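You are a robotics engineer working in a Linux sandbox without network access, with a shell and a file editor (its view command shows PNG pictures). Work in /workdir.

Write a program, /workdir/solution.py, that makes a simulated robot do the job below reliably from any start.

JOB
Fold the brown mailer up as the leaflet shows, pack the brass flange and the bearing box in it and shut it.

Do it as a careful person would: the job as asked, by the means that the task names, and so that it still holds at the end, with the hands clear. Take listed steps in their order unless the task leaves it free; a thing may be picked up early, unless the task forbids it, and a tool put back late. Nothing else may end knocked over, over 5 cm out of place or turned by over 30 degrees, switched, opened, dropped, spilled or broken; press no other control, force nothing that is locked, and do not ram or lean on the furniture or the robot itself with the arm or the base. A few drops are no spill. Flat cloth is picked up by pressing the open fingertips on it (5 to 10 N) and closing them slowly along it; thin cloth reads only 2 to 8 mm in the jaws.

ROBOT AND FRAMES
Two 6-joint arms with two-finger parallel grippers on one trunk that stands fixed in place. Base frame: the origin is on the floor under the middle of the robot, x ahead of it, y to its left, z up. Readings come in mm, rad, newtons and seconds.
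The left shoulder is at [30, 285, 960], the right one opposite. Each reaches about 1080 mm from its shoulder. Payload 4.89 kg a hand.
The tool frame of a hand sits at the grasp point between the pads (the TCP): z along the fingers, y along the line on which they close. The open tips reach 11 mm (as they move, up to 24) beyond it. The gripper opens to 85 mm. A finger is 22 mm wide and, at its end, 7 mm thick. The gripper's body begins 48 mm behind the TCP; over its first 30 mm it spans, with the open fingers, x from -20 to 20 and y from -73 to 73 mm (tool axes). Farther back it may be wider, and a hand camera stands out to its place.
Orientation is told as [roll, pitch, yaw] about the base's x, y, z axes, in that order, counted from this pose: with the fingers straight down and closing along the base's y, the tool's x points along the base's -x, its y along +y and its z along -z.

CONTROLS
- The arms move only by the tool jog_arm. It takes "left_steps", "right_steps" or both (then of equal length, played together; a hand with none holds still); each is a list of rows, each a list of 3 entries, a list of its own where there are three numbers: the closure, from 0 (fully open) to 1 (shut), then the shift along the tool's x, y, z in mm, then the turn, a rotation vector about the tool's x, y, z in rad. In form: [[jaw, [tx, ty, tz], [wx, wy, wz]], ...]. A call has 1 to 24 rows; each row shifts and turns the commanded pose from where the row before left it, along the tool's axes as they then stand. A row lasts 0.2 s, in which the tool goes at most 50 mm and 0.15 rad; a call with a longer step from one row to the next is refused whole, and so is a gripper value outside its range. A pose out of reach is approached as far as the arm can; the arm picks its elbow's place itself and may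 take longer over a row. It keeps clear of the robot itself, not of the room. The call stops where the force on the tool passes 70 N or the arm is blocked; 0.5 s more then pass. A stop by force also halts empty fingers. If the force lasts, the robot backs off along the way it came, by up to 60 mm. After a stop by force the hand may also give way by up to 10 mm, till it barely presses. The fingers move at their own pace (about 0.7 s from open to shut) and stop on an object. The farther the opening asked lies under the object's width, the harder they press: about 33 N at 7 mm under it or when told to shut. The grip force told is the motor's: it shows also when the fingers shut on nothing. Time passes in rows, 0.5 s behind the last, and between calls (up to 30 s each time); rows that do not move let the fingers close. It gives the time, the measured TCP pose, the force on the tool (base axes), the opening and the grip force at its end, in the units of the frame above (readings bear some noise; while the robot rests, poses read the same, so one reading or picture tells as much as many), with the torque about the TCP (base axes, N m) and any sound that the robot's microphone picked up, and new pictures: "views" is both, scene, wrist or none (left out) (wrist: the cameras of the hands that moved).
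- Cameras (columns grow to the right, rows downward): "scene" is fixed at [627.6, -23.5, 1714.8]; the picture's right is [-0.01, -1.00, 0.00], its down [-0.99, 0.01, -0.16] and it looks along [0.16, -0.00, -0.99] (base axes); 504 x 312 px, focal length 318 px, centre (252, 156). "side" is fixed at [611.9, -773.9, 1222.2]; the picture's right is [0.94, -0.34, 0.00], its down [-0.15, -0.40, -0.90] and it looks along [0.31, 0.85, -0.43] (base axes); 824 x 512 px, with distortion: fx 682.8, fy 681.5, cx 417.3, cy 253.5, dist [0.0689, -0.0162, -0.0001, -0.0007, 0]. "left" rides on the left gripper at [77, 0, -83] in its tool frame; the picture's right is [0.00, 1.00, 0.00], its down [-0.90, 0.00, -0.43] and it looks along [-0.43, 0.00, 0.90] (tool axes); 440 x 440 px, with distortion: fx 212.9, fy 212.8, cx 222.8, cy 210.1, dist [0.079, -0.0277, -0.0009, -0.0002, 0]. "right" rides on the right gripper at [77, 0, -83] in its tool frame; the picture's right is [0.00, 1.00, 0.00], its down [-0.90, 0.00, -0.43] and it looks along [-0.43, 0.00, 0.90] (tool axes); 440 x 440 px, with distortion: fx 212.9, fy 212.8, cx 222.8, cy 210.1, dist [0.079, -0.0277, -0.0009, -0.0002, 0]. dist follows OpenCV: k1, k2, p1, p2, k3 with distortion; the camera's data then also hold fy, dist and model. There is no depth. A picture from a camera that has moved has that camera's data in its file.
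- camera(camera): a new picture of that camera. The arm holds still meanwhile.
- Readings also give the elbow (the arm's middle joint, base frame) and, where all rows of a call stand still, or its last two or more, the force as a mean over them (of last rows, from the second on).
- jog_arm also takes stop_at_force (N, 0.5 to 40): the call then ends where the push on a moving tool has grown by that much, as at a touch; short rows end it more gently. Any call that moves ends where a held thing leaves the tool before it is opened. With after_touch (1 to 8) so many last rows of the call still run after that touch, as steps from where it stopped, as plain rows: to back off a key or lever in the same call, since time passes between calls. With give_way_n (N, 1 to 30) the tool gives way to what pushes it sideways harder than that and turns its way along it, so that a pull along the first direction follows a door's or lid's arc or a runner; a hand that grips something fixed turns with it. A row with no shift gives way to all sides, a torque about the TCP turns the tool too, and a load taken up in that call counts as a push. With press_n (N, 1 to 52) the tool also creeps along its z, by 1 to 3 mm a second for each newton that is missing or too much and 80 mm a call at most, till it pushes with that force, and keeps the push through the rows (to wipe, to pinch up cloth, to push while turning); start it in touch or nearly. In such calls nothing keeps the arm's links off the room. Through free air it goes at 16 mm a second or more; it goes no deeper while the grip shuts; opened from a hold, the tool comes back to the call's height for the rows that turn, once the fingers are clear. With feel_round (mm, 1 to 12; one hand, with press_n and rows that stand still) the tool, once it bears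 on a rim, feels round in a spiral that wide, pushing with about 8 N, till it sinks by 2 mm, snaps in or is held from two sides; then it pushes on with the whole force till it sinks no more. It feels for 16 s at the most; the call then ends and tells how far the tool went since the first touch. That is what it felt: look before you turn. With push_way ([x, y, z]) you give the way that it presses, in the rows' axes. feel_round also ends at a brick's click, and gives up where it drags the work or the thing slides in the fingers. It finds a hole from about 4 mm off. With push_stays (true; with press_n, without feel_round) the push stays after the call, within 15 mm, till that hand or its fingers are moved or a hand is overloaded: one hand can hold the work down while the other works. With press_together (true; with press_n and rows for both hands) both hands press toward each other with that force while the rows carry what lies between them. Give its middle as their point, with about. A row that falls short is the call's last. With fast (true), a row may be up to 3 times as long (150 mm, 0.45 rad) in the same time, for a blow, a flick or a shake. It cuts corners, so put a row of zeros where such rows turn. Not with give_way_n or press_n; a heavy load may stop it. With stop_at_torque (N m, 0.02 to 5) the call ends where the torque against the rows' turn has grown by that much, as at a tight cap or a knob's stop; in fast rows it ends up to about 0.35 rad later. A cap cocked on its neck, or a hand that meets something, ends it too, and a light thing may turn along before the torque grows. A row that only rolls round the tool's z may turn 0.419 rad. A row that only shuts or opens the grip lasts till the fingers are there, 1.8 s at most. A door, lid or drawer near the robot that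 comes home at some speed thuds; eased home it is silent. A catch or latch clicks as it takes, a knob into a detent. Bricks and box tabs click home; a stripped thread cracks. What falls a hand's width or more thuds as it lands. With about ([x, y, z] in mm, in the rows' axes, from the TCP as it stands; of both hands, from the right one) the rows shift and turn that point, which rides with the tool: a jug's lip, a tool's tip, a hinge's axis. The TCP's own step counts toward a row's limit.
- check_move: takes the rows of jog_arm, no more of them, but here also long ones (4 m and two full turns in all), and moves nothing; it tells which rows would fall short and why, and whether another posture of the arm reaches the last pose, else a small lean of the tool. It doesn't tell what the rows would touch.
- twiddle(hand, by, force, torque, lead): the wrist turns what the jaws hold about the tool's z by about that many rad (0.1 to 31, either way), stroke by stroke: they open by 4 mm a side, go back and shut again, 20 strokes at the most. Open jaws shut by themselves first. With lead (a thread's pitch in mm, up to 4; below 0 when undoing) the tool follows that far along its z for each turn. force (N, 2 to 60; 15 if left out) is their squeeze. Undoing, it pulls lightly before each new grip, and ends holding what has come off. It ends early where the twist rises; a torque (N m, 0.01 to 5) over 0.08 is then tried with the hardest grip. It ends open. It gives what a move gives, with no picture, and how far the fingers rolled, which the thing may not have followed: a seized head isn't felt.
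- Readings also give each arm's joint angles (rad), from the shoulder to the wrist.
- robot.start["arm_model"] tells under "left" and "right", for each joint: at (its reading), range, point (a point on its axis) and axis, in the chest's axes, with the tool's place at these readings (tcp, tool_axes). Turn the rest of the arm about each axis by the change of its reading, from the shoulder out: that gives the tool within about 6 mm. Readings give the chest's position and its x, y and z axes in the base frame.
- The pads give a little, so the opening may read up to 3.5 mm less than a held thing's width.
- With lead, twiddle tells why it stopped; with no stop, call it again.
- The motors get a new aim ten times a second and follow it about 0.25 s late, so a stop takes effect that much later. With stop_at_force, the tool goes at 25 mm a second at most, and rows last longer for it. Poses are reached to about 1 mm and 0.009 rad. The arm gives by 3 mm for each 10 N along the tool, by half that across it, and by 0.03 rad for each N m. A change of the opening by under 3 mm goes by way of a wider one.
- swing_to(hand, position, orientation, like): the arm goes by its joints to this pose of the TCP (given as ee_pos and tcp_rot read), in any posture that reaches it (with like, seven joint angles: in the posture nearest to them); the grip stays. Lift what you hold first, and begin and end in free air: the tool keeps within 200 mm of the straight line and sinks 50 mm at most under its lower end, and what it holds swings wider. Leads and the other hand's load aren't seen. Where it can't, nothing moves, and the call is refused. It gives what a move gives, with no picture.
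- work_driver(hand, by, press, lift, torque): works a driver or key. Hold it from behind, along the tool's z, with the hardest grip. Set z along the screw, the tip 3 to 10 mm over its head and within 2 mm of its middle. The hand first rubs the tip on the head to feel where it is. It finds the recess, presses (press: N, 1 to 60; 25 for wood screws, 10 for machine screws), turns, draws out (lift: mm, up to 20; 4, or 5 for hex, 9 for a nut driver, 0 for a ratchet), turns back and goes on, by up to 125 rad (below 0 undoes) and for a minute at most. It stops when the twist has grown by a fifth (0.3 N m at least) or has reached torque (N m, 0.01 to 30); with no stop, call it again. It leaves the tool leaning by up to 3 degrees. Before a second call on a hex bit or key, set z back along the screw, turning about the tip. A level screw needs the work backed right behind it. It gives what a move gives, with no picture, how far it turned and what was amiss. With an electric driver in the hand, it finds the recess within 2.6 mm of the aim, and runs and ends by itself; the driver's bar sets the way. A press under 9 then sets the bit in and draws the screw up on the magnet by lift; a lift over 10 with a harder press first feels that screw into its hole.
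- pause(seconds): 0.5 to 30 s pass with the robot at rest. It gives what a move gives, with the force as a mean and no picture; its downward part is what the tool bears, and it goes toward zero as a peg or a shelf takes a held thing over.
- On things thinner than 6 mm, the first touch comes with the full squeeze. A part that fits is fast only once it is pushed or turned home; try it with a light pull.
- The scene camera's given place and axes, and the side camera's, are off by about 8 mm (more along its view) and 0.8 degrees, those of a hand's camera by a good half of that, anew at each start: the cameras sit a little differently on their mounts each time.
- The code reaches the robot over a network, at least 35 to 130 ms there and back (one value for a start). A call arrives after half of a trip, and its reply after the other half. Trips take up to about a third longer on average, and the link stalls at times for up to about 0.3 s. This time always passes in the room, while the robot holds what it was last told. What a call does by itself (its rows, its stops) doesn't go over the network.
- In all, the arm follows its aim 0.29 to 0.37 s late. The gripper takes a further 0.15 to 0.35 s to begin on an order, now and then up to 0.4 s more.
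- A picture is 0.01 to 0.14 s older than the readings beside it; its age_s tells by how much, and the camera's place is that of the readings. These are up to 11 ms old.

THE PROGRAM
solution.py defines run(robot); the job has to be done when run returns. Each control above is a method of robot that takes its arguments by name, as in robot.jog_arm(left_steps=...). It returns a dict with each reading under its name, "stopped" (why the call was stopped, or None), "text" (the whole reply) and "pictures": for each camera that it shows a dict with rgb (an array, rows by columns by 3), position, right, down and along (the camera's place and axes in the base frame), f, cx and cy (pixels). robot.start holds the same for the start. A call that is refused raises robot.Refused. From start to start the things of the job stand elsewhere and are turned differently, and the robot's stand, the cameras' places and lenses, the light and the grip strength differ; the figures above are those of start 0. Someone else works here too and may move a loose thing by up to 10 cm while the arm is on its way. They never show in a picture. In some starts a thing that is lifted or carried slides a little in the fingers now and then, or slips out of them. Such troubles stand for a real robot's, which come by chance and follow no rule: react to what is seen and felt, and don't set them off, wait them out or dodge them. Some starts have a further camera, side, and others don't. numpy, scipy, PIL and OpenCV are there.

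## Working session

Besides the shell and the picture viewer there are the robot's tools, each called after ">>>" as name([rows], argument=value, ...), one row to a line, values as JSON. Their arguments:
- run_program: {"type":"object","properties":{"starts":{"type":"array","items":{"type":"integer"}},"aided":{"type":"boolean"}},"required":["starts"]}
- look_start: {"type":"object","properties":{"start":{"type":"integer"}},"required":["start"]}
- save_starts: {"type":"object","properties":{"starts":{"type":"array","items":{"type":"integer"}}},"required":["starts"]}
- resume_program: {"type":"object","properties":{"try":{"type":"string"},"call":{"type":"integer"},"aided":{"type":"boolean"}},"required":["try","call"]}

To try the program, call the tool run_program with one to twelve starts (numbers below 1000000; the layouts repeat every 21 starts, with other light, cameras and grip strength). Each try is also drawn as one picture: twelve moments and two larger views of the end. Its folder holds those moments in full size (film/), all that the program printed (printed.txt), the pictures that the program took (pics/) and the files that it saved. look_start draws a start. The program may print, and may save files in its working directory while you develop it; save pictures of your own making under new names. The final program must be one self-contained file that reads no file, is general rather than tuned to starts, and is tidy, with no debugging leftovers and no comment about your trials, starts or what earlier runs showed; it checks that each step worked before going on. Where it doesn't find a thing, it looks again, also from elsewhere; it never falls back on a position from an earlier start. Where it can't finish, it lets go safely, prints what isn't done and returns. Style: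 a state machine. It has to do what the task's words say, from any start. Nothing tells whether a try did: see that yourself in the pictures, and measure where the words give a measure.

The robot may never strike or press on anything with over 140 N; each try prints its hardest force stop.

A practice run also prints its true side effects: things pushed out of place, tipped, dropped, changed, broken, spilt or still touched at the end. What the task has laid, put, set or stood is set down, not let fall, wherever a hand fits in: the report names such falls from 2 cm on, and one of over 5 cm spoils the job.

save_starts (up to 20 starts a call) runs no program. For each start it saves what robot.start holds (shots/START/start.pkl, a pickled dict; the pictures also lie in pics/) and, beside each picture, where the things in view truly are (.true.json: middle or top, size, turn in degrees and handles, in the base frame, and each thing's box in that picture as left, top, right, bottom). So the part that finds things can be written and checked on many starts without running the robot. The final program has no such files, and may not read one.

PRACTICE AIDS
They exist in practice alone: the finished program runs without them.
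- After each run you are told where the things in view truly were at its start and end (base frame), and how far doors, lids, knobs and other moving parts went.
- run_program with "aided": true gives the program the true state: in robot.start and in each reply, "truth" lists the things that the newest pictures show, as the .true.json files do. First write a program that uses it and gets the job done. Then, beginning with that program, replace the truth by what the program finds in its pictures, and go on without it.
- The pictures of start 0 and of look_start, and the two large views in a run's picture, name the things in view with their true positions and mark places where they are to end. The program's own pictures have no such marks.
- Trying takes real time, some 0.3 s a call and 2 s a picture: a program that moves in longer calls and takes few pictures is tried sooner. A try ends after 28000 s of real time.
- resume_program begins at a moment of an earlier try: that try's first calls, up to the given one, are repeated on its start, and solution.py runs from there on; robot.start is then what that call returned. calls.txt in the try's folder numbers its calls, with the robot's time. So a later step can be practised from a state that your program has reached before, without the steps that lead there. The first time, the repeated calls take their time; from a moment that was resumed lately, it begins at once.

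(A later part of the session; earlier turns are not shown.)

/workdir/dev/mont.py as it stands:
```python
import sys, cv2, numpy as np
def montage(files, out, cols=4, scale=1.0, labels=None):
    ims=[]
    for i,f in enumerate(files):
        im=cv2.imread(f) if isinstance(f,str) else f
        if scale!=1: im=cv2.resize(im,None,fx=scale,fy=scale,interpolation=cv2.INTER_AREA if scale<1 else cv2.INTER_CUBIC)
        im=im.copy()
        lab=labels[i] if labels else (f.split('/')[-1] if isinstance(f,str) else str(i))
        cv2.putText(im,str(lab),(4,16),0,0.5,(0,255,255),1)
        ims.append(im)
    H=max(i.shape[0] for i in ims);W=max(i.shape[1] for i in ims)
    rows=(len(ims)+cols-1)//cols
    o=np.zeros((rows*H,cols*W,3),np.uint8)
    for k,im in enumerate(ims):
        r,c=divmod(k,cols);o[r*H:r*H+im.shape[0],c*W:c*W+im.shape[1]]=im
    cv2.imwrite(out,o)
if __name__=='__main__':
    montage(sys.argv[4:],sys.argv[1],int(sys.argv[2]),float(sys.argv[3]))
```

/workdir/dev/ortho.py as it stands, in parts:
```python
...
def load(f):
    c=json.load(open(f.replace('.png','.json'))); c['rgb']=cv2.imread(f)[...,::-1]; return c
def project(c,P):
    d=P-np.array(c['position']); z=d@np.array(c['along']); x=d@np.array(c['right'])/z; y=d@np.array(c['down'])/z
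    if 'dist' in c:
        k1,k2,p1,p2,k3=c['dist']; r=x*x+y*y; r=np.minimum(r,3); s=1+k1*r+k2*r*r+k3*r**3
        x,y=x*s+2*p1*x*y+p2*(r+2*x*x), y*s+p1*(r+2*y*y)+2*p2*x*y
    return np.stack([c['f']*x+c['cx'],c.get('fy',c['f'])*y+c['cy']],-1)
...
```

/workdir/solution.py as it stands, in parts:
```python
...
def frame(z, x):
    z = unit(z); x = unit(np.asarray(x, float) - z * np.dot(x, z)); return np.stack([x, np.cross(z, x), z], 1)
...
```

```bash
cd /workdir
python3 - <<'EOF'
import json,glob,pickle,numpy as np
for i in range(20):
    T={}
    for f in glob.glob(f'shots/{i}/pics/*.true.json'):
        for t in json.load(open(f))['things']: T[t['name']]=t
    m=T['brown mailer']
    S=pickle.load(open(f'shots/{i}/start.pkl','rb'))
    print(i,m['centre'][:2],m['yaw'],'fl',T['brass flange']['centre'][:2],'bb',T['bearing box']['centre'][:2],T['bearing box']['yaw'],S['left_ee_pos'],S['right_ee_pos'],S['chest position'])
print(S['arm_model']['left']); print(S.keys())
EOF
```

```text
0 [730.0, -39.0] -104.0 fl [863.0, -244.0] bb [905.0, 182.0] 33.0 [531.8, 177.1, 985.5] [550.5, -299.8, 1055.4] [-0.0, -0.0, 959.9]
1 [859.0, 125.0] 65.0 fl [821.0, -270.0] bb [704.0, 364.0] 174.0 [552.9, 333.0, 985.7] [594.4, -151.8, 1077.3] [-0.2, -0.1, 960.1]
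2 [798.0, 190.0] -136.0 fl [757.0, -156.0] bb [715.0, 408.0] -126.0 [530.6, 434.3, 1038.7] [593.0, -167.9, 1026.6] [0.0, 0.2, 960.0]
3 [769.0, 23.0] -137.0 fl [695.0, -189.0] bb [772.0, 443.0] 63.0 [674.1, 435.0, 1046.9] [623.6, -249.3, 1028.8] [0.1, 0.0, 959.8]
4 [765.0, 133.0] -66.0 fl [682.0, -108.0] bb [802.0, 460.0] -98.0 [363.3, 676.8, 1016.1] [542.3, -141.9, 1051.1] [0.1, -0.1, 960.0]
5 [775.0, 68.0] -70.0 fl [688.0, -144.0] bb [691.0, 465.0] 62.0 [516.2, 347.5, 1032.3] [543.9, -135.4, 1014.3] [0.1, -0.1, 960.2]
6 [795.0, 222.0] -78.0 fl [864.0, -78.0] bb [879.0, 477.0] 123.0 [592.3, 538.6, 1004.7] [560.0, -589.6, 988.0] [-0.1, 0.0, 960.0]
7 [867.0, 5.0] 131.0 fl [806.0, -331.0] bb [847.0, 369.0] 118.0 [700.8, 273.3, 1017.8] [576.6, -266.1, 981.1] [0.1, -0.1, 960.1]
8 [761.0, -11.0] -74.0 fl [670.0, -281.0] bb [901.0, 258.0] 98.0 [649.9, 218.3, 973.1] [642.2, -352.3, 1020.7] [-0.1, -0.1, 960.0]
9 [796.0, 144.0] -83.0 fl [908.0, -208.0] bb [903.0, 314.0] -121.0 [654.0, 390.2, 1048.8] [631.8, -246.9, 1009.9] [-0.1, 0.1, 960.0]
10 [794.0, 44.0] -180.0 fl [700.0, -276.0] bb [904.0, 351.0] -171.0 [717.7, 299.7, 1006.7] [626.7, -190.6, 1016.4] [0.0, -0.0, 960.1]
11 [842.0, 162.0] 132.0 fl [772.0, -263.0] bb [766.0, 397.0] 29.0 [677.5, 366.8, 1033.2] [664.8, -165.7, 1037.3] [-0.1, -0.2, 960.2]
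12 [804.0, 152.0] -143.0 fl [694.0, -120.0] bb [745.0, 466.0] -107.0 [529.9, 379.2, 1058.7] [609.6, -106.6, 996.7] [-0.1, -0.1, 960.1]
13 [687.0, 61.0] -86.0 fl [866.0, -220.0] bb [841.0, 238.0] -12.0 [692.9, 311.3, 1022.4] [403.1, -596.6, 1064.5] [-0.2, 0.1, 959.9]
14 [733.0, -41.0] -78.0 fl [691.0, -246.0] bb [713.0, 321.0] 34.0 [683.2, 345.1, 1042.2] [698.0, -245.0, 1019.7] [-0.1, -0.0, 960.0]
15 [822.0, -24.0] 34.0 fl [965.0, -266.0] bb [941.0, 232.0] 75.0 [397.4, 606.8, 1042.2] [663.7, -238.5, 1067.2] [-0.0, 0.1, 959.9]
16 [803.0, 0.0] 154.0 fl [641.0, -332.0] bb [647.0, 249.0] -79.0 [550.4, 231.0, 1036.0] [662.8, -273.4, 999.1] [-0.0, -0.1, 960.1]
17 [802.0, -155.0] 8.0 fl [779.0, -345.0] bb [720.0, 196.0] 92.0 [534.0, 170.4, 1061.2] [654.5, -473.1, 1047.9] [0.0, -0.0, 959.9]
18 [834.0, -82.0] 50.0 fl [858.0, -298.0] bb [862.0, 355.0] -136.0 [412.7, 597.7, 1018.1] [678.1, -386.0, 994.5] [0.0, -0.1, 959.9]
19 [784.0, 19.0] -25.0 fl [764.0, -259.0] bb [730.0, 310.0] 135.0 [514.5, 222.0, 1026.0] [532.9, -173.9, 1038.8] [-0.0, 0.0, 960.1]
{'at': [0.13666, 0.00768, 0.0, 1.86646, 1.87413, 1.5708, 0.13631], 'range': [[-2.96706, 2.96706], [-1.65806, 1.95477], [0.0, 0.0], [0.03491, 2.86234], [-1.15192, 4.76475], [-2.96706, 2.96706], [-3.05433, 3.05433]], 'point': [[60.0, 420.0, 0.0], [41.2, 283.3, 0.0], [41.2, 283.3, 0.0], [62.3, 412.6, 425.0], [432.9, 361.6, 307.9], [415.6, 235.8, 307.9], [514.6, 222.2, 207.9]], 'axis': [[0.0, 0.0, -1.0], [0.1363, 0.9907, 0.0], [0.0, 0.0, 0.0], [0.1363, 0.9907, 0.0], [-0.1363, -0.9907, 0.0], [0.9907, -0.1363, 0.0], [0.0, 0.0, 1.0]], 'slides': [False, False, False, False, False, False, False], 'tcp': [514.6, 222.2, 65.9], 'tool_axes': [[-1.0, 0.0004, 0.0], [0.0004, 1.0, 0.0], [0.0, 0.0, -1.0]]}
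dict_keys(['stopped', 'text', 'clock', 'left_ee_pos', 'left_tcp_rot', 'left_contact_force', 'left_torque', 'left_grip_width', 'left_finger_force', 'left_joint angles', 'left_elbow', 'right_ee_pos', 'right_tcp_rot', 'right_contact_force', 'right_torque', 'right_grip_width', 'right_finger_force', 'right_joint angles', 'right_elbow', 'chest position', 'chest axes', 'pictures', 'arm_model'])
```

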